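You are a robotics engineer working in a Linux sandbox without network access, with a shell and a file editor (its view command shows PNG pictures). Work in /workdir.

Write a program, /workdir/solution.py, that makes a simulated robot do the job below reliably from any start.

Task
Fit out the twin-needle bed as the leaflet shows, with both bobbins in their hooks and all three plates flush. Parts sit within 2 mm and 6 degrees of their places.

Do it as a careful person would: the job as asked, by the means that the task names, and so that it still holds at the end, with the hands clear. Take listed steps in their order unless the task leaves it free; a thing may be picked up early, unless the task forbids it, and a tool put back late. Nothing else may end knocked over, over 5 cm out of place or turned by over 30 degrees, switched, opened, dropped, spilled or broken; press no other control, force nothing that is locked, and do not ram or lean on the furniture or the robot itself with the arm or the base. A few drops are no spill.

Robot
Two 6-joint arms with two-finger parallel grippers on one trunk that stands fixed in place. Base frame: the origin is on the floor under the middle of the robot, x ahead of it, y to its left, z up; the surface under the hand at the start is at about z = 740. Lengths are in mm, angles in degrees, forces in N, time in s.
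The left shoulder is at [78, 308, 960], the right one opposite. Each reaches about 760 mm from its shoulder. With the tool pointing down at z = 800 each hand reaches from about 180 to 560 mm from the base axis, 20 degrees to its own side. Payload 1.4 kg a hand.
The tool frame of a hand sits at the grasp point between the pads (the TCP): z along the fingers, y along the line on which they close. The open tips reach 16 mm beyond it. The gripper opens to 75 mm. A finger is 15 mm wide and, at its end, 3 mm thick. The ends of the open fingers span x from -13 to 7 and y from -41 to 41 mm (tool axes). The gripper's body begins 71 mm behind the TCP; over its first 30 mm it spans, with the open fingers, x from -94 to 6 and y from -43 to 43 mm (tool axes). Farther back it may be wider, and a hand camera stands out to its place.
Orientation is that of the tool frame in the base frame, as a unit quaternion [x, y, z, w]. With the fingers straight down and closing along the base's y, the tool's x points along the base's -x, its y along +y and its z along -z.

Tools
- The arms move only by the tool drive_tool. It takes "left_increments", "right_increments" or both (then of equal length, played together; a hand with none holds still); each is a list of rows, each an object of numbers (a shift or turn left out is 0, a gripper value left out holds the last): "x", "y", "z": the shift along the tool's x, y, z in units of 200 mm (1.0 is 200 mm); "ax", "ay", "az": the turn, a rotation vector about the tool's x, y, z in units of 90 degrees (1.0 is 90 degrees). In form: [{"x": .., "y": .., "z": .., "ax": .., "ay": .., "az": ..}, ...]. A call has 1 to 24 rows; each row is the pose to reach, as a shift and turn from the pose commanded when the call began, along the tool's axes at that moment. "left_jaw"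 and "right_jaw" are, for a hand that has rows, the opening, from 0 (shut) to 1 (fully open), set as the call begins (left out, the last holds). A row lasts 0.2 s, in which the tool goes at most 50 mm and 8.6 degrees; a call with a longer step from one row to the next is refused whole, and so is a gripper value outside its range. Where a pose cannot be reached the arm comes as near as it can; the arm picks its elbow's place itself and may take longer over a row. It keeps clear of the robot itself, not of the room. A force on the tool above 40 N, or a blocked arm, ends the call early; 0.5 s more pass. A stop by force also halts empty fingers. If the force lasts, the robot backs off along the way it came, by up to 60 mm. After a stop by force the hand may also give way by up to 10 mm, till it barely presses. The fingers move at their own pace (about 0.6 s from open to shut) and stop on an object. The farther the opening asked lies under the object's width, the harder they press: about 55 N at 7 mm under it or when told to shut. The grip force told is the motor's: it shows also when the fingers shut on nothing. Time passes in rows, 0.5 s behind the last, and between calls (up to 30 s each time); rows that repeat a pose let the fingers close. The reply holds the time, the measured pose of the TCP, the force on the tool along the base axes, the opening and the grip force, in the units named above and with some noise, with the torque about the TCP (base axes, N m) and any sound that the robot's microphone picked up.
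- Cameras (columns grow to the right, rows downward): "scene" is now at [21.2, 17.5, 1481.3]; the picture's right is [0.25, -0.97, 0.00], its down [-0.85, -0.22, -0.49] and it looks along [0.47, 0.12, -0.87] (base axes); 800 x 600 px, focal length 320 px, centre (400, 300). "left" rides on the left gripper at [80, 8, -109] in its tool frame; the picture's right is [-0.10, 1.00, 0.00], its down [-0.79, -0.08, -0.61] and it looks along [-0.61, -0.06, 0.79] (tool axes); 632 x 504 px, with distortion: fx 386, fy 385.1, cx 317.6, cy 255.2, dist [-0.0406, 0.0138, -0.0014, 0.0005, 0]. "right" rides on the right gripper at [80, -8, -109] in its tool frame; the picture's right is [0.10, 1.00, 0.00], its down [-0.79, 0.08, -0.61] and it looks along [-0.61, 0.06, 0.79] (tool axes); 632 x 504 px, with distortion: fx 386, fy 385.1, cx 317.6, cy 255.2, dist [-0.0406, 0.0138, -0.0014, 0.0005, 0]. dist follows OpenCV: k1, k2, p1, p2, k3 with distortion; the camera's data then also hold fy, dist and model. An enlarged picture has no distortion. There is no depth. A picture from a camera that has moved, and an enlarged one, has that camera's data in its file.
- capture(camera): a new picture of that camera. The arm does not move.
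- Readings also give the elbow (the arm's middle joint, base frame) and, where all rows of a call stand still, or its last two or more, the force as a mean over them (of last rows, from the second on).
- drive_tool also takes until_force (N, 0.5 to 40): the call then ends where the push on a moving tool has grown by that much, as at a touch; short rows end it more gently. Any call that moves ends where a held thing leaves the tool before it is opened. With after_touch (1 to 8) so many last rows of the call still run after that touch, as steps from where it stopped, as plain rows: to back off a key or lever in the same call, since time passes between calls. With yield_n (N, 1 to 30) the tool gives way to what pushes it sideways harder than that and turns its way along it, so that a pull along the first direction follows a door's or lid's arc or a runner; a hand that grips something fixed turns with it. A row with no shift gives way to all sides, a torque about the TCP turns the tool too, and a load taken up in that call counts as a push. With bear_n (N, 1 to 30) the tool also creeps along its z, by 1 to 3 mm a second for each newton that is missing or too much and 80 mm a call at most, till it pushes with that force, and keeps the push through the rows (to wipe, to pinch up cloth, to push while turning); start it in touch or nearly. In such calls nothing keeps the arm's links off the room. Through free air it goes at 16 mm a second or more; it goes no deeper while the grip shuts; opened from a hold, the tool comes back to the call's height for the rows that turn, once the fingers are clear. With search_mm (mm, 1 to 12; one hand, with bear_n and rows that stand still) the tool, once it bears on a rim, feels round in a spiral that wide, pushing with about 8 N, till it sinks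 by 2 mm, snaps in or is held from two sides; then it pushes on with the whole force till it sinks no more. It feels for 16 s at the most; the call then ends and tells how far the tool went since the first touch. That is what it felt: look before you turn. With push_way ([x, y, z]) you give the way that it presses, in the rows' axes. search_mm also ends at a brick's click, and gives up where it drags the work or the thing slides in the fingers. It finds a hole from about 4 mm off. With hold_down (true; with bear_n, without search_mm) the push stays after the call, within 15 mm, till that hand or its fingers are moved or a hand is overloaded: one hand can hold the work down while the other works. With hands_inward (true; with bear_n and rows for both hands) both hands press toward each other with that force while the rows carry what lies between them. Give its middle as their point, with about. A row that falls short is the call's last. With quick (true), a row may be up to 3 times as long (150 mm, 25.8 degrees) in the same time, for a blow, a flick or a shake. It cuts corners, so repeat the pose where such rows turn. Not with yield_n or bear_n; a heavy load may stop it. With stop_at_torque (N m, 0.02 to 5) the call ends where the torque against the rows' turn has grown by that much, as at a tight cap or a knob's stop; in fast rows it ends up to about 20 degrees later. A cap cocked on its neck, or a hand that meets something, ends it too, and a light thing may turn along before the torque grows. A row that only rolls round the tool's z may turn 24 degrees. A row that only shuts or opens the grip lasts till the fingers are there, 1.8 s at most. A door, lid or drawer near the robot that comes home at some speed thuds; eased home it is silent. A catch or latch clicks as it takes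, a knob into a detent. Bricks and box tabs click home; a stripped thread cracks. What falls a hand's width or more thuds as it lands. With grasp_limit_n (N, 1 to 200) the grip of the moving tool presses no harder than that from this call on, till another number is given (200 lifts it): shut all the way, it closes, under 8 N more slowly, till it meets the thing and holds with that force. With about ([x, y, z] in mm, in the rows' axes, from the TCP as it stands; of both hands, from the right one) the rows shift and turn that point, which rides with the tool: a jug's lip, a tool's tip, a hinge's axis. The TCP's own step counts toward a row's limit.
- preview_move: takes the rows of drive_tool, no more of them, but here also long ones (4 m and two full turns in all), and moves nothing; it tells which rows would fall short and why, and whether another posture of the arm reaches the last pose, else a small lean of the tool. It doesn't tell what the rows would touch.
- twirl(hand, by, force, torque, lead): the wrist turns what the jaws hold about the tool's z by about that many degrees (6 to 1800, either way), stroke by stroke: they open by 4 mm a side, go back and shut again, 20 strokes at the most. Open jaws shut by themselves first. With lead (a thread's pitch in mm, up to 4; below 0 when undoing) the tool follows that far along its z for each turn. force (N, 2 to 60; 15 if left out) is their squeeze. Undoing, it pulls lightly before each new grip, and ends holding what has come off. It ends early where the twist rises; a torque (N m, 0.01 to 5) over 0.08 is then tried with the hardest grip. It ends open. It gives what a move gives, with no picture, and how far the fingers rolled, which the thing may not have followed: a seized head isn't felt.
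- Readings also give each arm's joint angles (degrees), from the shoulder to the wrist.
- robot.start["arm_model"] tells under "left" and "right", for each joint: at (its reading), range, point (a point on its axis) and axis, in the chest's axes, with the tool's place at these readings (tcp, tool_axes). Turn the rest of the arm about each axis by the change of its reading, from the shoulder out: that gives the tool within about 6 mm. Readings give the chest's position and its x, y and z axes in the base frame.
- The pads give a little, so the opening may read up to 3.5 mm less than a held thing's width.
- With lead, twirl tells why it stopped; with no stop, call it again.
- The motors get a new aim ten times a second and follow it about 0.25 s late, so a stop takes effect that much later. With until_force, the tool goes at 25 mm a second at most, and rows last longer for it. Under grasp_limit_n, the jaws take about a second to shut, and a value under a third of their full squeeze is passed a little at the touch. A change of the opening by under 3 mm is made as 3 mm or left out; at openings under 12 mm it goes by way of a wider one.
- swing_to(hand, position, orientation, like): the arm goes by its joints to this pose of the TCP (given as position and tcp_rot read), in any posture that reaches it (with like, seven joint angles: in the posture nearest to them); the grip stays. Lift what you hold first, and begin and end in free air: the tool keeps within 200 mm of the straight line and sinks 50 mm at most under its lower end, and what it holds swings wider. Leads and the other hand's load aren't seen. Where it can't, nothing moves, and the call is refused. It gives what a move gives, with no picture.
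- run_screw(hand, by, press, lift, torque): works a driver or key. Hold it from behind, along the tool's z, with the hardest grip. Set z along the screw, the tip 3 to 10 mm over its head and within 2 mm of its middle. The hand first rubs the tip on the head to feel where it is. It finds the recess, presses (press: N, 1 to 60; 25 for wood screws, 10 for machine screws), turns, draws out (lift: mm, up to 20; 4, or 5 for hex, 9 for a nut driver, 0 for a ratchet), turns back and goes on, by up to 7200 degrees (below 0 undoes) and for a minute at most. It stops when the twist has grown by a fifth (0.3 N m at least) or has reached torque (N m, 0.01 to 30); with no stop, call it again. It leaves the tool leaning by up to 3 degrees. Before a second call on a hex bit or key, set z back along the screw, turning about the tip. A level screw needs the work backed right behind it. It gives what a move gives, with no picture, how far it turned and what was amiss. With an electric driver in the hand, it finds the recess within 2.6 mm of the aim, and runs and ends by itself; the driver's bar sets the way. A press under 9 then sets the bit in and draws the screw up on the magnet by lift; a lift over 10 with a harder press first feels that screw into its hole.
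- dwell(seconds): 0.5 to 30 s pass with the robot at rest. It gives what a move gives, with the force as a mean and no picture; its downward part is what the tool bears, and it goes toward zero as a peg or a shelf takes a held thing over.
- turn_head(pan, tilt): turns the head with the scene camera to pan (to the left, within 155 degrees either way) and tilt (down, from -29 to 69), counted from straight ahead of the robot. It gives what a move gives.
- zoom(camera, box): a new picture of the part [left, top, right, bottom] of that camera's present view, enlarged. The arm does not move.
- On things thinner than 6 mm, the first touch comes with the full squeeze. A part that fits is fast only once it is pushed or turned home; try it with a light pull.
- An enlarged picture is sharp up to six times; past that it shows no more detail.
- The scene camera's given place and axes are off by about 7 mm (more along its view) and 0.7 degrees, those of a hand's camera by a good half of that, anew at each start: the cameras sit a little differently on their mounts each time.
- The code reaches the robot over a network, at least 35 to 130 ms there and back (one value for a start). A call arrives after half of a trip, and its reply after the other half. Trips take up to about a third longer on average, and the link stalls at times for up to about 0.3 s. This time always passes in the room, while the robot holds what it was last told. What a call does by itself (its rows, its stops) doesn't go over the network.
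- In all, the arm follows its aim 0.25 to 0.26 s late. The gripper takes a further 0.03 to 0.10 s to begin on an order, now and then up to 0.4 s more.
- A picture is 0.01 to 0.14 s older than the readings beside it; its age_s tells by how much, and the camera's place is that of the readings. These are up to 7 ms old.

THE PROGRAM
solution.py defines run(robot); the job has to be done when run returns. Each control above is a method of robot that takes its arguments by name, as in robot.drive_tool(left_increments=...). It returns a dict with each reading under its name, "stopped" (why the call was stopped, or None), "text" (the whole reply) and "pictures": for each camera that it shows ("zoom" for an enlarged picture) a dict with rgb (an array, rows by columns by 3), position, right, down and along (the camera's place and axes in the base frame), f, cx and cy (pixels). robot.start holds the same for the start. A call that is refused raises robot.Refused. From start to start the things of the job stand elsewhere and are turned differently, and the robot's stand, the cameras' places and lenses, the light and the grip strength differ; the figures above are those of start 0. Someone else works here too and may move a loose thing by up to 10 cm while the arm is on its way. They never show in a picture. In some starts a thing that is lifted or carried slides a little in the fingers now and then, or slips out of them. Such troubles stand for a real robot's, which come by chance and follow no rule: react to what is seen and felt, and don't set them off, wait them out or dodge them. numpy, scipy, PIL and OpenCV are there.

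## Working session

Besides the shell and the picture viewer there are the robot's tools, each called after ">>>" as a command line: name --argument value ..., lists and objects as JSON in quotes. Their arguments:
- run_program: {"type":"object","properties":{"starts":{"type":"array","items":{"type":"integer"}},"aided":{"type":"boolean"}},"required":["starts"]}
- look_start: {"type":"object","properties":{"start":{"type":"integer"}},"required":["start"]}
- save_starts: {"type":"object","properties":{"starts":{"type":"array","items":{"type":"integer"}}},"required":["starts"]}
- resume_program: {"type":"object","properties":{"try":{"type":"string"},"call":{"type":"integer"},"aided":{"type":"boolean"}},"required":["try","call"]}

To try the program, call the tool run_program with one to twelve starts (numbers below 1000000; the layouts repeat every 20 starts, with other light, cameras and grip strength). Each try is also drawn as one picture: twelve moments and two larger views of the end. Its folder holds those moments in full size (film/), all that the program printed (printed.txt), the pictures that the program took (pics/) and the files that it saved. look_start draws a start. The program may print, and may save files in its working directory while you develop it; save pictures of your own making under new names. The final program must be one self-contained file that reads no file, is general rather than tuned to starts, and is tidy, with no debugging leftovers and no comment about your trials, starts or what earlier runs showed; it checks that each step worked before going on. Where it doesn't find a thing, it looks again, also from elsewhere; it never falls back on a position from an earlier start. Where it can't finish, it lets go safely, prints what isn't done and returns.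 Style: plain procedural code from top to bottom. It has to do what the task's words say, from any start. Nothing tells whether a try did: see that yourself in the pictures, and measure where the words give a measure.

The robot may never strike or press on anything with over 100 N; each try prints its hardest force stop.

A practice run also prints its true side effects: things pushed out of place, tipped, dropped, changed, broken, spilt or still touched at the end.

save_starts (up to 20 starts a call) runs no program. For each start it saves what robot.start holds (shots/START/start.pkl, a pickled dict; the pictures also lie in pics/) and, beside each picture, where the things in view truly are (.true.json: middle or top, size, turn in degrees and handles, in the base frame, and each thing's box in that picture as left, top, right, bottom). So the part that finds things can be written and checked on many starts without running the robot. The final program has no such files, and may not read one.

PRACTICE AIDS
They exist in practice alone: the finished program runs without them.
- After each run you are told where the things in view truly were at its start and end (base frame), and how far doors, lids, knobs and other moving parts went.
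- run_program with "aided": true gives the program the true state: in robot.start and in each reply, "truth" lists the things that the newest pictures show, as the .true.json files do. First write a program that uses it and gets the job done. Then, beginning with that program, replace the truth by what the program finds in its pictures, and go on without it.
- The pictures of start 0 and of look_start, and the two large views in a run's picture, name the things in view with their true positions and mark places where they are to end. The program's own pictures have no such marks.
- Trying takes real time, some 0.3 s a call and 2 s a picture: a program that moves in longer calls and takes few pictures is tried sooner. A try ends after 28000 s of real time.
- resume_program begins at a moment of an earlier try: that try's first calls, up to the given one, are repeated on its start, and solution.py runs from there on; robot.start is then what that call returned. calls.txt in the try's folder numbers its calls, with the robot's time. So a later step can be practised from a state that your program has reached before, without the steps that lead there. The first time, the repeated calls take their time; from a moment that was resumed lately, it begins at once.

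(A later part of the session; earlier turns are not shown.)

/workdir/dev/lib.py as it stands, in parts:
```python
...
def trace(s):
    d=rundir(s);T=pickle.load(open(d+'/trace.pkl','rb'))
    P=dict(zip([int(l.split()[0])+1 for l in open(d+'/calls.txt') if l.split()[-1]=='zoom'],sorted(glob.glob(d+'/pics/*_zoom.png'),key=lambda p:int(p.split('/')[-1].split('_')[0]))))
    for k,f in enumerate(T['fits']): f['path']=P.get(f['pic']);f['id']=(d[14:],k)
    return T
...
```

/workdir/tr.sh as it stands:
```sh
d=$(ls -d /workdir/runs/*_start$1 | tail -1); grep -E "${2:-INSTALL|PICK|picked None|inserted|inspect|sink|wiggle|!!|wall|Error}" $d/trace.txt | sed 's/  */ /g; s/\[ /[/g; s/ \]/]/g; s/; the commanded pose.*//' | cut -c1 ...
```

>>> run_program --starts '[20,38,24,32]'

```text
start 20: the program ran to its end; ended at 2049 s after 1523 calls; force stops 0; side effects: none; picture: runs/014_start20/film.png
truly, at the start (base frame, mm): topstitch bobbin middle [446.0, -135.0, 762.0], turned -98.0 degrees; hook cover middle [406.0, 342.0, 765.0], turned 3.0 degrees; topstitch bobbin middle [506.0, -142.0, 762.0], turned -98.0 degrees; hook cover middle [506.0, 347.0, 765.0], turned 3.0 degrees; twin feed dog middle [387.0, -127.0, 762.0], turned -8.0 degrees; brass throat plate middle [316.0, 338.0, 759.0], turned 3.0 degrees; edge guide middle [322.0, -117.0, 758.0], turned -98.0 degrees; bobbin board middle [411.0, -130.0, 750.0], turned -98.0 degrees; plate board middle [416.0, 343.0, 748.0], turned -87.0 degrees; tension disc middle [550.0, -515.0, 759.0], turned -90.0 degrees
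truly, at the end (base frame, mm): topstitch bobbin middle [550.0, 162.0, 787.0], turned -57.0 degrees; hook cover middle [413.0, -25.0, 748.0], turned -88.0 degrees; topstitch bobbin middle [550.0, 58.0, 787.0], turned -66.0 degrees; hook cover middle [506.0, 347.0, 765.0], turned 3.0 degrees; twin feed dog middle [550.0, 110.0, 794.0], turned 90.0 degrees; brass throat plate middle [550.0, 110.0, 798.0], turned -90.0 degrees; edge guide middle [322.0, -117.0, 758.0], turned -98.0 degrees; plate board middle [416.0, 343.0, 748.0], turned -87.0 degrees; tension disc middle [550.0, -515.0, 759.0], turned -90.0 degrees; tension disc middle [610.0, -515.0, 759.0], turned -90.0 degrees; disc board middle [610.0, -575.0, 750.0], turned -90.0 degrees; bobbin board middle [411.0, -130.0, 750.0], turned -98.0 degrees; felt washer middle [670.0, -515.0, 759.0], turned -90.0 degrees
truly, parts that move: blue kit box lid flap turns from 90 (shut) to 0 (open) degrees: 0 at the start, 0 to 0 on the way, 0 at the end
Not fitted: hook cover, hook cover, edge guide

start 38: the program ran to its end; ended at 1040 s after 768 calls; force stops 0; side effects: none; picture: runs/014_start38/film.png
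truly, at the start (base frame, mm): topstitch bobbin middle [423.0, -68.0, 762.0], turned -113.0 degrees; hook cover middle [423.0, 412.0, 765.0], turned 4.0 degrees; topstitch bobbin middle [479.0, -91.0, 762.0], turned -113.0 degrees; hook cover middle [523.0, 419.0, 765.0], turned 4.0 degrees; twin feed dog middle [368.0, -45.0, 762.0], turned -23.0 degrees; brass throat plate middle [333.0, 406.0, 759.0], turned 4.0 degrees; edge guide middle [308.0, -19.0, 758.0], turned -113.0 degrees; bobbin board middle [391.0, -54.0, 750.0], turned -113.0 degrees; plate board middle [433.0, 412.0, 748.0], turned -86.0 degrees
truly, at the end (base frame, mm): topstitch bobbin middle [549.0, 212.0, 787.0], turned -83.0 degrees; hook cover middle [550.0, 109.0, 804.0], turned -90.0 degrees; topstitch bobbin middle [549.0, 108.0, 787.0], turned -83.0 degrees; hook cover middle [550.0, 210.0, 804.0], turned -90.0 degrees; twin feed dog middle [550.0, 160.0, 794.0], turned 90.0 degrees; brass throat plate middle [550.0, 160.0, 798.0], turned -90.0 degrees; edge guide middle [491.0, 111.0, 809.0], turned -90.0 degrees; plate board middle [433.0, 412.0, 748.0], turned -86.0 degrees; tension disc middle [550.0, -465.0, 759.0], turned -90.0 degrees; tension disc middle [610.0, -465.0, 759.0], turned -90.0 degrees; disc board middle [610.0, -525.0, 750.0], turned -90.0 degrees; felt washer middle [670.0, -465.0, 759.0], turned -90.0 degrees
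truly, parts that move: blue kit box lid flap turns from 90 (shut) to 0 (open) degrees: 0 at the start, 0 to 0 on the way, 0 at the end
The bed is fitted out.

start 24: the program ran to its end; ended at 2741 s after 2109 calls; force stops 0; side effects: none; picture: runs/014_start24/film.png
truly, at the start (base frame, mm): topstitch bobbin middle [542.0, -147.0, 762.0], turned -112.0 degrees; hook cover middle [363.0, 270.0, 765.0], turned 22.0 degrees; topstitch bobbin middle [597.0, -169.0, 762.0], turned -112.0 degrees; hook cover middle [456.0, 307.0, 765.0], turned 22.0 degrees; twin feed dog middle [486.0, -124.0, 762.0], turned -22.0 degrees; brass throat plate middle [279.0, 237.0, 759.0], turned 22.0 degrees; edge guide middle [426.0, -100.0, 758.0], turned -112.0 degrees; bobbin board middle [509.0, -134.0, 750.0], turned -112.0 degrees; plate board middle [372.0, 274.0, 748.0], turned -68.0 degrees; tension disc middle [550.0, -515.0, 759.0], turned -90.0 degrees
truly, at the end (base frame, mm): hook cover middle [550.0, 59.0, 804.0], turned 90.0 degrees; hook cover middle [550.0, 160.0, 804.0], turned 90.0 degrees; twin feed dog middle [550.0, 110.0, 794.0], turned 90.0 degrees; brass throat plate middle [550.0, 110.0, 798.0], turned 90.0 degrees; edge guide middle [491.0, 61.0, 809.0], turned -90.0 degrees; plate board middle [372.0, 274.0, 748.0], turned -68.0 degrees; tension disc middle [550.0, -515.0, 759.0], turned -90.0 degrees; tension disc middle [610.0, -515.0, 759.0], turned -90.0 degrees; bobbin board middle [509.0, -134.0, 750.0], turned -112.0 degrees; disc board middle [610.0, -575.0, 750.0], turned -90.0 degrees; felt washer middle [670.0, -515.0, 759.0], turned -90.0 degrees
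truly, parts that move: blue kit box lid flap turns from 90 (shut) to 0 (open) degrees: 0 at the start, 0 to 0 on the way, 0 at the end
The bed is fitted out.

start 32: the program ran to its end; ended at 7603 s after 6122 calls; force stops 1, the hardest at 40 N; side effects: none; picture: runs/014_start32/film.png
truly, at the start (base frame, mm): topstitch bobbin middle [570.0, -271.0, 762.0], turned -76.0 degrees; hook cover middle [482.0, 223.0, 765.0], turned 2.0 degrees; topstitch bobbin middle [629.0, -257.0, 762.0], turned -76.0 degrees; hook cover middle [581.0, 227.0, 765.0], turned 2.0 degrees; twin feed dog middle [512.0, -286.0, 762.0], turned 14.0 degrees; brass throat plate middle [392.0, 220.0, 759.0], turned 2.0 degrees; edge guide middle [449.0, -301.0, 758.0], turned -76.0 degrees; plate board middle [492.0, 223.0, 748.0], turned -88.0 degrees; bobbin board middle [536.0, -280.0, 750.0], turned -76.0 degrees
truly, at the end (base frame, mm): hook cover middle [600.0, -41.0, 804.0], turned -90.0 degrees; hook cover middle [600.0, 60.0, 804.0], turned -90.0 degrees; twin feed dog middle [600.0, 10.0, 794.0], turned 90.0 degrees; brass throat plate middle [600.0, 10.0, 798.0], turned 90.0 degrees; edge guide middle [356.0, 14.0, 749.0], turned -89.0 degrees; bobbin board middle [536.0, -280.0, 750.0], turned -76.0 degrees; plate board middle [492.0, 223.0, 748.0], turned -88.0 degrees; tension disc middle [600.0, -615.0, 759.0], turned -90.0 degrees
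Not fitted: edge guide
```

```bash
cd /workdir && cat > dev/sm.py <<'E'
import sys,glob,re
for s in sys.argv[1:]:
    d=sorted(glob.glob(f'/workdir/runs/*_start{s}'))[-1];o=f'{s}:';last=0
    for l in open(d+'/trace.txt'):
        w=l.split()
        if 'INSTALL' in l: o+=f'\n  {w[0]} {w[-1][:3]} '
        elif 'PICK' in l: m=re.search(r'(left|right).*lean (\d+).*\[.* (\d+)\.\] .*tilt (\d+)',l);o+=f" {m[1][0].upper()}{m[2]}{'*' if m[3]=='740' else ''}{'t'+m[4] if int(m[4])>4 else ''}:"
        elif 'picked None' in l: o+='x'
        elif 'examined' in l and 'None' in l: o+=' e?'
        elif 'found' in l and l.strip().endswith('[]'): o+=' f?'
        elif ' sink ' in l and float(w[3])>4.01 and float(w[3])!=9: o+='s'
        elif ' wiggle ' in l: o+='w'
        elif 'watch None' in l: o+='?'
        elif 'inserted' in l: o+='+' if 'True' in l else '-'
        elif 'left the tool' in l: o+=f' DROP@{w[0]} '
        elif '!!' in l: o+=f' !!@{w[0]} '
        elif 'Error' in l: o+=l
        elif 'wall' in l: o+=f'\n  end {w[0]} calls {w[1]}s '+' '.join(w[2:])
    print(o.replace('\n ',' |') if len(sys.argv)>5 else o)
E
python dev/sm.py 20 38 24 32
```

```text
20:
  26 bob  L34:s+
  70 bob  R14*: e? L30:s+
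  151 dog  L30:s+
  194 pla  L26:swwwswwwswwwswwwswwwswww- L26:sw+
  502 cov  L30:swwswwswwswwswwsww- L30:swwswwswwswwswwsww- L30:?- L30:swwwswwwwwwswwwswwwswww- L30: DROP@1307 - L146*t178:x L146*t178:x L146*t178:x R146*t180:x
  end 1523 calls 2049s wall 2173 cpu 156
38:
  20 bob  L18:s+
  59 bob  L30:s+
  100 dog  L18:s+
  140 pla  L18:swwwswwwsww+
  390 cov  L22:swwwswwwsww+
  512 cov  L18:swwwswwwswwwswwwswwwswww+
  718 gui  L14:s+
  end 768 calls 1040s wall 1115 cpu 71
24:
  20 bob  R14*: L18:s+
  81 bob  R34:s+
  117 dog  R14*: L22:ss+
  187 pla  L22:swwwswwwswwwswwwswwwswww- L22:sw+
  465 cov  L30:swws+ L30:swwwsswwswwswww- L30:swwswwsww- L30:swwwsw+
  1423 cov  L22:www+ L22:sswwwswwwwww- L18:swww+
  2064 gui  L26:s+
  end 2109 calls 2741s wall 2887 cpu 121
32:
  21 bob  R14*: L34:sss+
  159 bob  R34:s+
  223 dog  f? R14*: L38: !!@279 s+
  304 pla  L42:swwwswwwswwwswwwwwwswww- L38:sw+
  675 cov  L14*: R34:sww+
  795 cov  L22*: L34:swwwswwwswwwswwwswwwswww- L34:swwwswwwswwwswwwswwwswww- L34:swwwswwwswwwswwwswwwswww- L34:sww+ L38:swww+
  2279 gui  R26:ssssss- R30:ssssss- R30:ssssss- R30:ssssss- R30:ssssss- R30:ssssss- R30:swwwsssss- R30:ssssss- R30:sssswwws-
  end 6122 calls 7603s wall 7791 cpu 278
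```

```bash
cd /workdir && cat > tt.sh <<'E'
sh /workdir/tr.sh $1 "${4:-#.*(plate|cover|guide|dog|bobbin)|watch|sink|wiggle|jaws| out |miss}" | awk -v a=$2 -v b=$3 '$1>=a&&$1<=b' | cut -d' ' -f2,4- | sed 's/pic [0-9]* sup //; s/loc //; s/throat //; s/hook //; s/edge //'
E
sed -i 's/| cut -c1-170/| sed "s,^ *, ," | cut -c1-170/' tr.sh; sh tt.sh 38 150 235; echo; sh tt.sh 38 520 600 "watch|sink|wiggle| out "
```

```text
150 #49 plate 0.45 [2.88 4.73 -2.92 1.81 0.16 0.2]
152 #50 plate 0.50 [-0.14 0.66 0.54 -0.99 0.44 0.35]
152 miss 13.8 [10.62 3.36 -15.13 -0.81 0. -0.06]
159 #51 plate 0.43 [0.22 -1.04 -0.33 -0.05 0.08 -0.26]
159 miss 0.7 [0.35 -1. -0.25 -0.59 -0.19 -0.01]
159 miss 0.7 [0.35 -1. -0.25 -0.59 -0.19 -0.01]
160 sink 4 -> [-2.93 -1.07 -4.7 -0.37 0.96 0.06]
161 jaws 0 33.0
162 #52 plate 0.45 [-3.12 -0.03 -0.22 -0.09 -0.61 -0.23]
166 #53 plate 0.62 [0.04 0.15 0.06 0.04 0.18 -0.05]
167 watch [-1.12 -0.02 20.86 1.6 0.32 -0.24]
177 #56 plate 0.56 [0.24 0.03 -0.24 0.31 -0.14 0.29]
178 watch [-0.86 -0.56 6.06 1.82 1.91 0.2]
178 miss 1.9 [0.05 0.76 1.54 -0.87 0.49 -0.17]
187 #58 plate 0.56 [-0.2 0.03 0.17 0.09 0.6 -0.09]
188 watch [-0.19 -0.09 8.85 2.06 2.33 -0.1]
188 miss 1.6 [0.25 0.03 -1.25 -1.1 0.07 0.12]
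197 #60 plate 0.57 [0.23 -0.06 -0.21 -0.28 -0.19 -0.01]
198 watch [-0.57 0.05 7.45 1.84 2.27 0.08]
198 miss 1.3 [0.2 0.02 0.15 -0.89 0.13 -0.06]
207 #62 plate 0.57 [0.38 -0. -0.33 -0.02 -0.06 -0.06]
208 watch [-0.63 -0.17 7.45 1.75 2.22 0.03]
208 miss 1.1 [0.25 0.24 0.15 -0.8 0.18 -0.01]
217 #64 plate 0.57 [0.33 -0. -0.3 0.01 0.01 0.03]
218 watch [-0.57 0.02 7.46 1.82 2.21 0.05]
218 miss 1.2 [0.2 0.05 0.14 -0.87 0.19 -0.03]
227 #66 plate 0.58 [0.39 -0. -0.35 0. -0.02 -0.02]
228 watch [-0.57 0.08 7.47 1.85 2.2 -0.05]
228 miss 1.3 [0.2 -0.02 0.13 -0.9 0.2 0.07]
229 sink 8.5 -> [-0.88 0.57 -4.6 0.24 0.59 0.04]
230 #68 plate 0.53 [0.16 0.05 -0.19 0.23 0.21 -0.05]
231 watch [-1.93 0.53 2.95 2.27 3.02 -0.1]
231 out 3.73
233 wiggle [1.6 -0.6 -2.] -> [2.13 -0.71 -1.4 -0.11 -0.11 -0.01]
234 #70 plate 0.55 [0.48 -0.02 -0.21 -0.18 -1.91 0.09]
235 watch [0.35 -0.15 1.45 2.05 0.9 0.08]
235 out 2.88

536 watch [-3.33 -3.84 20.25 1.57 1.1 -0.18]
547 watch [0.55 3.27 7.48 1.24 1.03 0.38]
553 watch [-1.01 0.53 6.96 0.78 2.81 0.03]
554 sink 8.0 -> [-1.21 -0.1 -5.7 -0. 0.58 -0.05]
556 watch [-2.49 0.17 1.36 0.38 2.94 -0.09]
556 out 2.46
558 wiggle [1.6 -0.6 -2.] -> [3.25 -0.61 -0.2 -0.12 -0.23 0.13]
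560 watch [1.09 -0.32 1.11 0.35 3.44 -0.02]
560 out 4.56
562 wiggle [2.6 -1. -2.5] -> [0.33 -0.05 0.2 0.11 0.23 0.04]
564 watch [1.04 -0.31 1.25 0.3 3.65 -0.02]
564 out 4.76
566 wiggle [3.6 -1.4 -3.] -> [-0.02 0.01 0.1 0.11 0.23 0.01]
568 watch [1.02 -0.31 1.35 0.32 3.77 -0.01]
568 out 4.93
569 sink -6 -> [0.89 0.15 5.5 0. -0.34 -0.02]
579 watch [0.01 -0.05 7.73 0.21 2.56 0.07]
589 watch [0.04 0.39 7.75 0.33 2.5 -0.02]
590 sink 8.7 -> [-1.86 -0.06 -6.8 0.11 0.81 0.06]
592 watch [-2.08 0.2 1.27 0.02 2.79 -0.13]
592 out 2.29
594 wiggle [1.6 -0.6 -2.] -> [3.29 -0.62 0.1 -0.11 -0.23 0.04]
596 watch [1.08 -0.31 1.07 0.34 3.39 -0.]
596 out 4.48
598 wiggle [2.6 -1. -2.5] -> [0.24 0.1 0. 0.1 0.22 0.16]
600 watch [1.04 -0.32 1.2 0.35 3.58 -0.02]
600 out 4.70
```

```bash
cd /workdir && sed -i 's/cut -d. . -f2,4-/cut -d" " -f2,4-/' tt.sh; sh tt.sh 32 2290 2480 "#.*guide|sink|wiggle| out |watch" | grep -B2 -A2 -E "sink [0-9]" | head -24; sh tr.sh 32 "PICK edge" | head -3; for s in 20 38 24 32; do sh tr.sh $s "inspect|!!"; done; sh tt.sh 32 262 282 "." | grep -v anchor | cut -c1-110
```

```text
2377 #690 guide 0.52 [-0.14 -0.01 0.09 -0. -0.08 -0.03]
2378 watch [0.36 0.26 7.67 3.2 -3.57 -0.05]
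2379 sink 8.7 -> [-0.5 -0.3 -5.7 -0.11 0.22 -0.02]
2380 #692 guide 0.52 [-0.07 -0.02 0.04 -0.06 0.01 -0.09]
2381 watch [-0.6 -0.03 2.84 3.06 -3.43 -0.29]
--
2441 #704 guide 0.52 [2.06 0.25 -1.14 0.02 0. 0.01]
2442 watch [2.51 0.53 9.68 3.63 -3.54 0.3]
2443 sink 10.7 -> [0.05 -0. -1.2 -0.11 0. -0.01]
2444 #706 guide 0.53 [2.01 0.24 -1.12 0.02 0.05 -0.01]
2445 watch [1.94 0.97 10.13 3.6 -3.42 0.15]
 2289 2969 PICK edge guide right cost 21 lean 26 w 53 [465. -322. 744.] 105 [555. -52. 800.] 90 tilt 0 0
 2710 3478 PICK edge guide right cost 27 lean 30 w 53 [365. 13. 740.] 90 [555. -52. 800.] 90 tilt 0 0
 3119 3969 PICK edge guide right cost 27 lean 30 w 53 [370. 8. 740.] 91 [555. -52. 800.] 90 tilt 0 0
 70 102 inspect [0.18 0.13 0.42 0.01 -0.03 -0.]
 151 235 inspect [0.03 -0.09 0.37 -0.04 0.02 0.]
 194 293 inspect [-0.26 0.47 0.57 0.47 -0.26 0.45]
 502 688 inspect [0.95 -0.32 -0.29 0.07 -0.18 0.09]
 1307 1708 !! STOPPED drive_tool stopped in row 5 (left hand): the held thing left the tool
 59 91 inspect [0.01 0.26 0.26 -0.02 -0.05 -0.]
 100 148 inspect [0.26 -0. 0.24 -0.07 -0.12 0.]
 140 210 inspect [1.73 0.53 -1.09 -0.05 -0.46 0.33]
 390 530 inspect [1.06 -0.23 -0.39 0.13 0.02 -0.]
 512 695 inspect [2.81 -0.14 -1.56 0.11 -1.04 0.13]
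 718 969 inspect [-1.4 0.22 1.49 1.18 0.13 0.28]
 767 1035 inspect [0.62 0.27 -0.27 0.08 -0.81 -0.16]
 81 139 inspect [0.09 -0.2 0.32 -0.08 0.07 -0.]
 117 192 inspect [0.1 0.61 0.36 0.11 -0.05 -0.]
 187 302 inspect [1.02 0.46 -0.71 -0.07 -0.49 0.35]
 465 677 inspect [1.15 -0.29 -0.49 0.06 -0.32 0.01]
 576 821 inspect [-2.28 0.44 2.59 -0.75 1.31 -0.68]
 1423 1872 inspect [2.08 -0.04 -0.98 -0.25 -0.19 0.05]
 1526 2010 inspect [-0.45 0.3 1.02 1.6 0.5 0.09]
 2064 2674 inspect [-1.13 0.26 1.37 0.91 -0.71 0.2]
 2108 2736 inspect [-0.15 0.29 0.01 0.2 1.24 0.41]
 159 225 inspect [0.3 0.01 0.35 0.04 -0.08 0.]
 223 310 inspect [0.41 -0.03 0.27 -0.01 -0.08 -0.]
 279 429 !! STOPPED drive_tool stopped in row 4 (left hand): the force on the tool passed its limit at 40 N (the readings are from after the stop)
 304 462 inspect [-1.7 0.22 1.31 -0.3 0.69 -0.2]
 675 944 inspect [0.98 -0.32 -0.84 -0.12 -0.09 -0.02]
 795 1121 inspect [0.86 -0.69 0.12 -0.18 0.06 0.11]
 2186 2844 inspect [-0.73 0.15 0.91 1.42 0.38 0.03]
 2279 2955 inspect [1.92 -0.32 -0.62 -0.31 -0.07 0.02]
263 travel right [369.35 18.99 800.17] off [-0.08 -0.39 -2.61 -0.64 0.16 0.16] w 39.4
264 travel right [369.28 18.6 769.55] off [-0.2 -0.4 -2.2 -0.28 0.39 -0.03] w 39.4
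265 sink 9 -> [-3.46 -3.65 -11.6 -1.17 1.01 0.1]
266 sink 9 -> [-0.56 -0.64 -1.8 -0.09 0.22 -0.04]
267 jaws 60 60.3
268 travel right [365.14 14.02 776.45] off [0.12 -0. 0.2 -0.11 -0.03 -0.07] w 60.3
269 travel right [310. -430. 960.] off [1.62 -0.34 -1.65 -0.04 0.88 -0.17] w 60.3
271 travel left [359.7 19.5 798.45] off [1.74 1.95 -2.38 -0.05 0.54 1.05] w 75.0
272 #77 feed dog 0.63 [0.46 -5.17 -0.86 -0.07 0.05 0.25]
272 #78 feed dog 0.64 [0.41 -5.11 -0.8 -0.05 0.03 0.25]
272 #79 feed dog 0.50 [-1.41 -0.22 6.07 13.66 18.38 -0.44]
272 #80 feed dog 0.63 [0.41 -5.1 -1.8 -0.06 0.01 0.24]
272 #81 feed dog 0.46 [-1.82 1.35 2.7 4.82 9.01 -0.12]
272 examined left ([365.0, 9.0, 739.0], -45, 0)
272 PICK feed dog left cost 78 lean 38 w 14 [365. 9. 739.] -45 [614. -2. 789.] 0 tilt 0 0
273 travel left [360.09 14.36 774.65] off [0.94 2.04 -2.06 0.11 0.27 0.22] w 36.0
274 #82 feed dog 0.58 [0.51 0.22 -0.06 -0.27 0.02 -0.09]
274 miss 13.6 [5.36 -7.41 -14.97 -0.37 -0.24 -0.31]
275 travel left [360.62 14.59 759.59] off [-1.3 2.35 -2.07 0.42 0.35 0.3] w 36.0
276 pulse [0. 0.26 0. -0.91 -0.3 0.18] [0. 0.3 0. -0.7 -0.1 0.]
277 pulse [0. 0. 0. -0.31 -0.2 0.23] [0. 0. 0. 0. 0. 0.]
278 pulse [0. -0.15 0. 0. -0.26 0.29] [0. -2. 0.1 -0.1 -0.5 0.3]
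279 !! STOPPED drive_tool stopped in row 4 (left hand): the force on the tool passed its limit at 40 N (the re
280 pulse [0. 1.84 0. 0. 0.24 0.] [0. 2.1 -0.1 0. 0.3 0.]
281 #83 feed dog 0.51 [-0.3 -0.41 -0.73 0.03 0.21 0.01]
281 miss 1.0 [0. -0.88 1.07 -0.15 0.05 0.11]
281 miss 1.0 [0. -0.88 1.07 -0.15 0.05 0.11]
282 jaws 0 13.0
```

```bash
cd /workdir && ls && wc -l src/*.py dev/tail.py && cat build.sh && cat dev/tail.py && cat src/a_geom.py src/b_models.py
```

```text
build.sh
dev
pics
runs
shots
solution.py
src
start0
tmp
tr.sh
tt.sh
  136 src/a_geom.py
  109 src/b_models.py
  161 src/c_vision.py
  219 src/d_arm.py
  487 src/e_task.py
   62 dev/tail.py
 1174 total
cd /workdir; cat src/[a-y]_*.py > solution.py; [ "$1" = final ] || cat dev/tail.py >> solution.py; [ -n "$2" ] && echo "$2" >> solution.py; python -c "import solution"; rm -rf __pycache__


# ======== development trace
import pickle, sys, traceback, time
np.set_printoptions(precision=2, suppress=True, linewidth=200)
_T = {'pic': -1, 'depth': 0, 'fits': [], 'lines': [], 'calls': 0, 'time': 0, 'moves': [], 'anchors': []}
def _say(*a): _T['lines'].append('%4d %5.0f ' % (_T['calls'], _T['time']) + ' '.join(str(x) for x in a))
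def _wrap(name, before=None, after=None):
    f = globals()[name]
    def g(*a, **k):
        if before: before(*a, **k)
        r = f(*a, **k)
        if after: after(r, *a, **k)
        return r
    globals()[name] = g
def _name(m): return m.get('name', 'bed' if m is BED else 'fingers')
def _in(*a, **k): _T['depth'] += 1
def _rec(kind, r, view, model, expected, spread, blockers):
    _T['depth'] -= 1
    if _T['depth'] or 'pic' not in view: return
    _T['fits'].append(dict(pic=view['pic'], view={k: view[k] for k in ('f', 'centre', 'pose')}, model=_name(model), expected=expected, spread=spread, blockers=blockers, support=r[0], seen=r[1], by=sys._getframe(3).f_code.co_name))
    _say('      #%d' % (len(_T['fits']) - 1), kind, _name(model), 'pic', view['pic'], 'sup %.2f' % r[0], difference(r[1], expected))
_wrap('fit', _in, lambda r, view, model, frame, expected, spread, blockers=(), **k: _rec('fit', r, view, model, expected, spread, blockers))
_wrap('locate', _in, lambda r, view, model, expected, spread, blockers=(), *a, **k: _rec('loc', r, view, model, expected, spread, blockers))
_wrap('zoom_on', None, lambda r, *a: r.update(pic=_T['calls'] + 1))
def _anch(r, arm, *a):
    _T['anchors'].append((arm['hand'], arm['joints'], arm['read'], tool(arm), sys._getframe(2).f_code.co_name)); _say('      anchor', arm['error'][:3, 3], turn_of(arm['error']))
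_wrap('anchor', None, _anch)
_wrap('miss', None, lambda r, arm, held, goal, tol: _say('    miss %.1f' % r, weighting(arm, held, np.ones(6)) @ difference(goal, tool(arm) @ held)))
_wrap('pulse', lambda arm, step: _T.update(q=arm['joints'], fr=arm['friction'].copy()), lambda r, arm, step: (_T['moves'].append((arm['hand'], _T['q'], step, arm['joints'] - _T['q'], _T['fr'])), _say('        pulse', step, arm['joints'] - _T['q'])))
for _n in ('sink', 'wiggle'):
    _wrap(_n, lambda arm, *a: _T.update(t=tool(arm)), lambda r, arm, held, x, n=_n: _say('   ', n, np.round(x, 1), '->', difference(tool(arm), _T['t'])))
_wrap('travel', None, lambda r, arm, goals, *a, **k: _say('      travel', arm['hand'], goals[-1][:3, 3], 'off', difference(tool(arm), goals[-1]), 'w', arm['width']))
_wrap('set_jaws', None, lambda r, arm, o, **k: _say('    jaws', o, arm['width']))
for _n in ('find_upright', 'find_moved'): _wrap(_n, None, lambda r, job, part, *a: _say(' found', part['name'], [(p[:3, 3].round().tolist(), round(yaw_of(p)), round(tilt_of(p))) for p in r]))
_wrap('survey', None, lambda r, job, *a: _say(' survey', r, job.get('bed', np.eye(4))[:3, 3]))
_wrap('pick', lambda job, part, plan: _say('  PICK', part['name'], plan['arm']['hand'], 'cost %.0f' % plan['cost'], 'lean %.0f' % (180 - tilt_of(plan['held'])), 'w', plan['width'], plan['source'][:3, 3].round(), round(yaw_of(plan['source'])), plan['target'][:3, 3].round(), round(yaw_of(plan['target'])), 'tilt', round(tilt_of(plan['source'])), round(tilt_of(plan['target']))),
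      lambda r, job, part, plan: _say('  picked', None if r is None else difference(inverse(plan['held']) @ r, np.eye(4))))
_wrap('insert', lambda job, part, plan, *a: _T.update(seat=plan['target']), lambda r, *a: _say('  inserted', r if np.ndim(r) == 0 else difference(r, _T['seat'])))
_wrap('watch', None, lambda r, job, part, plan, *a, **k: _say('    watch', None if r is None else difference(tool(plan['arm']) @ r, _T['seat'])))
_wrap('standing_out', None, lambda r, *a: _say('    out %.2f' % r))
_wrap('examine', None, lambda r, job, part, plan, *a: _say('  examined', plan['arm']['hand'], None if r is None else (r[:3, 3].round().tolist(), round(yaw_of(r)), round(tilt_of(r)))))
_wrap('inspect', None, lambda r, job, arm, part, seat, *a: _say('  inspect', None if r is None else difference(r, seat)))
_wrap('install', lambda job, part, seat: _say('INSTALL', part['name']), lambda r, *a: _say('installed', r))
class _Spy:
    def __init__(s, robot): s.r = robot; s.start = robot.start; s.Refused = robot.Refused
    def __getattr__(s, n):
        def call(**k):
            r = getattr(s.r, n)(**k); _T['calls'] += 1; _T['time'] = r.get('time', _T['time'])
            if r.get('stopped'): _say('!! STOPPED', n, r['stopped'])
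            for l in r['text'].split('\n'):
                if 'sound' in l or 'hear' in l: _say('!!', l)
            return r
        return call
_run = run
def run(robot):
    t = time.time()
    try: _run(_Spy(robot))
    except Exception: _say(traceback.format_exc()); print(traceback.format_exc()[-600:])
    _say('wall %.0f cpu %.0f' % (time.time() - t, time.process_time()))
    open('trace.txt', 'w').write('\n'.join(_T['lines']) + '\n')
    pickle.dump({k: _T[k] for k in ('fits', 'moves', 'anchors')}, open('trace.pkl', 'wb'))
"""Fits out the twin-needle bed: two bobbins, feed dog, throat plate, two covers, edge guide.

The head camera finds the bed and the parts.  The arms' readings are too coarse for the fits, so
each grasp and each seating is steered by the hand's own camera, in whose pictures edge models of
the fingers, the part and the bed are fitted.  Lengths are in mm and angles in degrees; a pose is
a 4 x 4 matrix.
"""
import cv2
import numpy as np
from scipy.ndimage import gaussian_filter1d
from scipy.spatial.transform import Rotation

X, Y, Z = np.eye(3)
TABLE, BED_TOP = 740.0, 800.0
GRAIN = 1.5


# ---------------------------------------------------------------- poses

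def turn(rotvec):
    return cv2.Rodrigues(np.radians(np.asarray(rotvec, float)))[0]


def turn_of(matrix):
    return Rotation.from_matrix(matrix[:3, :3]).as_rotvec(degrees=True)


def pose(rotation, position):
    result = np.eye(4)
    result[:3, :3], result[:3, 3] = rotation, position
    return result


def level(position, yaw=0.0):
    return pose(turn(yaw * Z), position)


def inverse(frame):
    return pose(frame[:3, :3].T, -frame[:3, :3].T @ frame[:3, 3])


def apply(frame, points):
    return np.asarray(points, float) @ frame[:3, :3].T + frame[:3, 3]


def shifted(frame, by):
    return pose(frame[:3, :3], frame[:3, 3] + by)


def yaw_of(frame):
    return np.degrees(np.arctan2(frame[1, 0], frame[0, 0]))


def tilt_of(frame):
    return np.degrees(np.arccos(np.clip(frame[2, 2], -1, 1)))


def wrap(angle, period=360.0):
    return (angle + period / 2) % period - period / 2


def length(vectors):
    return np.linalg.norm(vectors, axis=-1)


def unit(vectors):
    return vectors / (length(vectors)[..., None] + 1e-12)


# ---------------------------------------------------------------- shapes
# An edge is a table of samples: point, normal of face one, normal of face two, rounding, look.
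# The look tells how face one compares with what lies beyond the edge.  A solid is a table of
# planes (normal, offset) that bound a convex body.

ANY, LIGHTER, DARKER, SEAM = 0, 1, -1, 2


def straight(start, end, one, two, look=ANY, rounding=0.0, count=None):
    start, end = np.array(start, float), np.array(end, float)
    count = count or max(2, int(1.6 * length(end - start) ** 0.7))
    points = start + np.outer((np.arange(count) + 1) / (count + 1), end - start)
    return np.hstack([points - rounding * (one + two), np.tile([*one, *two, rounding, look], (count, 1))])


def circle(centre, radius, one=Z, look=ANY, hole=False, rounding=0.0, count=24):
    angles = np.arange(count) * 2 * np.pi / count
    out = np.stack([np.cos(angles), np.sin(angles), 0 * angles], 1)
    two = -out if hole else out
    return np.hstack([centre + radius * out - rounding * (one + two), np.tile(one, (count, 1)), two,
                      np.tile([rounding, look], (count, 1))])


def box_edges(low, high, rounding, look=ANY, underside=True, count=None):
    corners, edges = np.array([low, high], float), []
    for along, first, second in ((0, 2, 1), (1, 2, 0), (2, 0, 1)):
        for i in (0, 1) if underside or along == 2 else (1,):
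            for j in (0, 1):
                ends = corners.copy()
                ends[:, first], ends[:, second] = corners[i, first], corners[j, second]
                one, two = (2 * i - 1) * np.eye(3)[first], (2 * j - 1) * np.eye(3)[second]
                edges.append(straight(*ends, one, two, look, rounding, count))
    return np.vstack(edges)


def box(corner, opposite):
    low, high = np.minimum(corner, opposite), np.maximum(corner, opposite)
    return np.vstack([np.column_stack([np.eye(3), high]), np.column_stack([-np.eye(3), -low])])


def cylinder(x, y, radius, bottom, top):
    out = circle(0, 1, count=20)[:, :3]
    return np.vstack([np.column_stack([out, 0.99 * radius + out @ [x, y, 0]]), [*Z, top], [*-Z, -bottom]])


def screened(points, eye, solids, margin):
    """Which points have one of the solids, grown by the margin, between them and the eye."""
    result = np.zeros(len(points), bool)
    for planes in solids:
        slope = (eye - points) @ planes[:, :3].T + 1e-9
        cross = (planes[:, 3] + margin - points @ planes[:, :3].T) / slope
        result |= np.where(slope < 0, cross, 0).max(1).clip(0) < np.where(slope > 0, cross, 1).min(1)
    return result


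def clearance(points, solids):
    """How far each point lies outside the nearest solid."""
    return np.min([(points @ planes[:, :3].T - planes[:, 3]).max(1) for planes in solids], 0)


def outline(edges, eye):
    """Where the rounded edges appear from the eye, and which of them face it."""
    one, two = edges[:, 3:6], edges[:, 6:9]
    sight = unit(eye - edges[:, :3])
    a, b = (one * sight).sum(1, keepdims=True), (two * sight).sum(1, keepdims=True)
    bulge = unit(np.where((a > 0) & (b > 0), one + two, abs(b) * one + abs(a) * two))
    return edges[:, :3] + edges[:, 9:10] * bulge, np.maximum(a, b)[:, 0] > 0.03


def block(low, high, rounding):
    """The solid core of a box with rounded edges."""
    return box(np.add(low, rounding / 2), np.subtract(high, rounding / 2))


def shape(edges, solids):
    return {'edges': np.vstack(edges), 'solids': solids}


def bed_shape():
    """Origin in the middle of the opening, level with the top; x away from the robot."""
    edges = [straight([-80, -125, 0], [-80, 125, 0], Z, -X, LIGHTER), straight([70, -125, 0], [70, 125, 0], Z, X),
             straight([-70, -125, 0], [-70, 125, 0], Z, X, SEAM)]
    solids = [box([-29, -5.7, -30], [29, 5.7, -11])]
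    for s in (1, -1):
        edges += [straight([-80, s * 125, 0], [70, s * 125, 0], Z, s * Y),
                  straight([-35, s * 79.4, 0], [35, s * 79.4, 0], Z, -s * Y, LIGHTER),
                  straight([-29, s * 74.2, -4.1], [29, s * 74.2, -4.1], Z, -s * Y, LIGHTER),
                  straight([-29, s * 5.7, -11], [29, s * 5.7, -11], Z, s * Y, count=14),
                  circle([0, s * 52, -15.8], 16.7, count=20)]
        solids += [box([s * 35.6, -125, -56], [s * 80, 125, 0]), box([-36, s * 79.4, -56], [36, s * 125, 0]),
                   box([s * 29.1, -80, -56], [s * 40, 80, -4.1]), box([-36, s * 74.2, -56], [36, s * 90, -4.1]),
                   cylinder(0, s * 52, 16.7, -30, -19)]
        for t in (1, -1):
            for near, far in ((0, 17), (23, 77)):
                edges += [straight([s * 35.6, t * near, 0], [s * 35.6, t * far, 0], Z, -s * X, LIGHTER),
                          straight([s * 29.1, t * near, -4.1], [s * 29.1, t * far, -4.1], Z, -s * X, LIGHTER)]
            edges += [straight([s * 35.4, t * 80, 0], [s * 35.4, t * 125, 0], Z, X, SEAM),
                      straight([s * 29, t * 17.4, 0], [s * 35, t * 17.4, 0], Z, -t * Y, LIGHTER),
                      straight([s * 29, t * 22.4, 0], [s * 35, t * 22.4, 0], Z, t * Y, LIGHTER),
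                      straight([s * 29, t * 17.4, 0], [s * 29, t * 22.4, 0], Z, -s * X, LIGHTER)]
            solids += [box([s * 29, t * 17.4, -5], [s * 40, t * 22.4, 0])]
    return shape(edges, solids)


def bobbin_shape():
    """Like every part, it has its origin in its underside and x along its length."""
    edges = []
    for height, face in ((11, Z), (0, -Z)):
        edges += [circle(height * Z, 12.87, face, count=56), circle(height * Z - face, 12.87, -face, count=24),
                  circle(height * Z, 3.1, face, hole=True, count=16)]
    return shape(edges, [cylinder(0, 0, 12.3, 0, 11), cylinder(0, 0, 12.87, 10, 11), cylinder(0, 0, 12.87, 0, 1)])


def dog_shape():
    body = [-20, -7, 0], [20, 7, 9], 0.1
    holes = [circle([s * 13, 0, height], 2.55, face, hole=True, count=20) for s in (1, -1) for height, face in ((9, Z), (0, -Z))]
    return shape([box_edges(*body, count=14)] + holes, [block(*body)])


def plate_shape():
    edges, solids = [box_edges([-34.5, -16.85, 0], [34.5, 16.85, 4], 0.2)], []
    for s in (1, -1):
        for height, face in ((4, Z), (0, -Z)):
            edges += [straight([-23.4, s * 8.8, height], [23.4, s * 8.8, height], face, -s * Y),
                      straight([s * 23.4, -8.8, height], [s * 23.4, 8.8, height], face, -s * X)]
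        solids += [box([-34.4, s * 8.9, 0.1], [34.4, s * 16.7, 3.9]), box([s * 23.5, -16.7, 0.1], [s * 34.4, 16.7, 3.9])]
    return shape(edges, solids)


def cover_shape():
    sheet, handle = ([-35, -28, 0], [35, 28, 4], 0.3), ([-13, -6, 4], [13, 6, 16], 1)
    return shape([box_edges(*sheet), box_edges(*handle, count=6)], [block(*sheet), block(*handle)])


def guide_shape():
    body, fence = ([-26, -11, 0], [22.3, 11, 9], 0.5), ([22.3, -18, 0], [26.7, 18, 18], 0.5)
    holes = [circle([s * 14, 0, height], 3.1, face, hole=True, count=16) for s in (1, -1) for height, face in ((9, Z), (0, -Z))]
    return shape([box_edges(*body), box_edges(*fence)] + holes, [block(*body), block(*fence)])


def finger_shape(width):
    """The fingers' outline as the hand's camera sees it, and the gripper's solids, in tool axes."""
    lines = [([7, 3.1, 14], [7, 7, -8], Y, 16), ([7, 8.75, -14], [7, 17.1, -34], Y, 16),
             ([7, 1.1, 16], [7, 2.3, 16], Z, 3), ([-10.3, 0, 10], [-25.9, 0, -12], -Y, 10),
             ([-30.6, 0, -20], [-41.4, 0, -35], -Y, 10)]
    edges, solids = [], [box([-94, -70, -200], [8, 70, -56])]
    for s in (1, -1):
        for start, end, outward, count in lines:
            start, end = (np.array([start, end]) + width / 2 * Y) * [1, s, 1]
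            two = unit(np.cross(end - start, [0.6, 0, -0.8]))
            one = unit(np.cross(two, end - start))
            edges.append(straight(start, end, one, two * np.sign(two @ (outward * [1, s, 1])), DARKER, count=count))
        for taper, thickness in ((0.18, 5.6), (0.42, 2.9)):
            solids.append(np.array([[1, 0, 0, 7], [0, 0, 1, 16], [-0.82, 0, 0.58, 14.2], [0, -s, 0, -width / 2],
                                    [0, s, taper, width / 2 + thickness]]))
    return shape(edges, solids)


# A grip is the width and the pose of the fingertips' middle in the part, closing along y.  The
# period is the turn after which a part looks the same, the depth how far it enters its seat, the
# slack how far it may be turned as it enters, and the release how far the jaws may open there.
BED = bed_shape()
BOBBIN = dict(bobbin_shape(), name='bobbin', period=15, radius=13, depth=8.5, slack=[2, 2, 10], release=5,
              grips=[(26, level(7 * Z))], spare_grips=[])
DOG = dict(dog_shape(), name='feed dog', period=180, radius=21, depth=7.2, slack=[1.5, 1.5, 0.7], release=18,
           grips=[(14, level(4.7 * Z))], spare_grips=[(40, level(4.7 * Z, 90)), (10, pose(turn(90 * X), 5 * Z))])
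PLATE = dict(plate_shape(), name='throat plate', period=180, radius=39, depth=4, slack=[0.7, 0.6, 0.3], release=14,
             grips=[(34, level(3.5 * Z))], spare_grips=[])
COVER = dict(cover_shape(), name='hook cover', period=180, radius=45, depth=4, slack=[0.6, 0.6, 0.3], release=20,
             grips=[(12, level(9 * Z))], spare_grips=[(26, level(9 * Z, 90))])
GUIDE = dict(guide_shape(), name='edge guide', period=360, radius=32, depth=7, slack=[1.5, 1.5, 0.8], release=16,
             grips=[(width, level(5 * Z, yaw)) for width, yaw in ((22, 0), (22, 180), (53, 90), (53, -90))], spare_grips=[])

STEPS = [(BOBBIN, level([0, 52, -19.5])), (BOBBIN, level([0, -52, -19.5])), (DOG, level([0, 0, -11])),
         (PLATE, level([0, 0, -4])), (COVER, level([0, -50.9, -4])), (COVER, level([0, 50.9, -4])),
         (GUIDE, level([-59, -50, 0], 90))]
```

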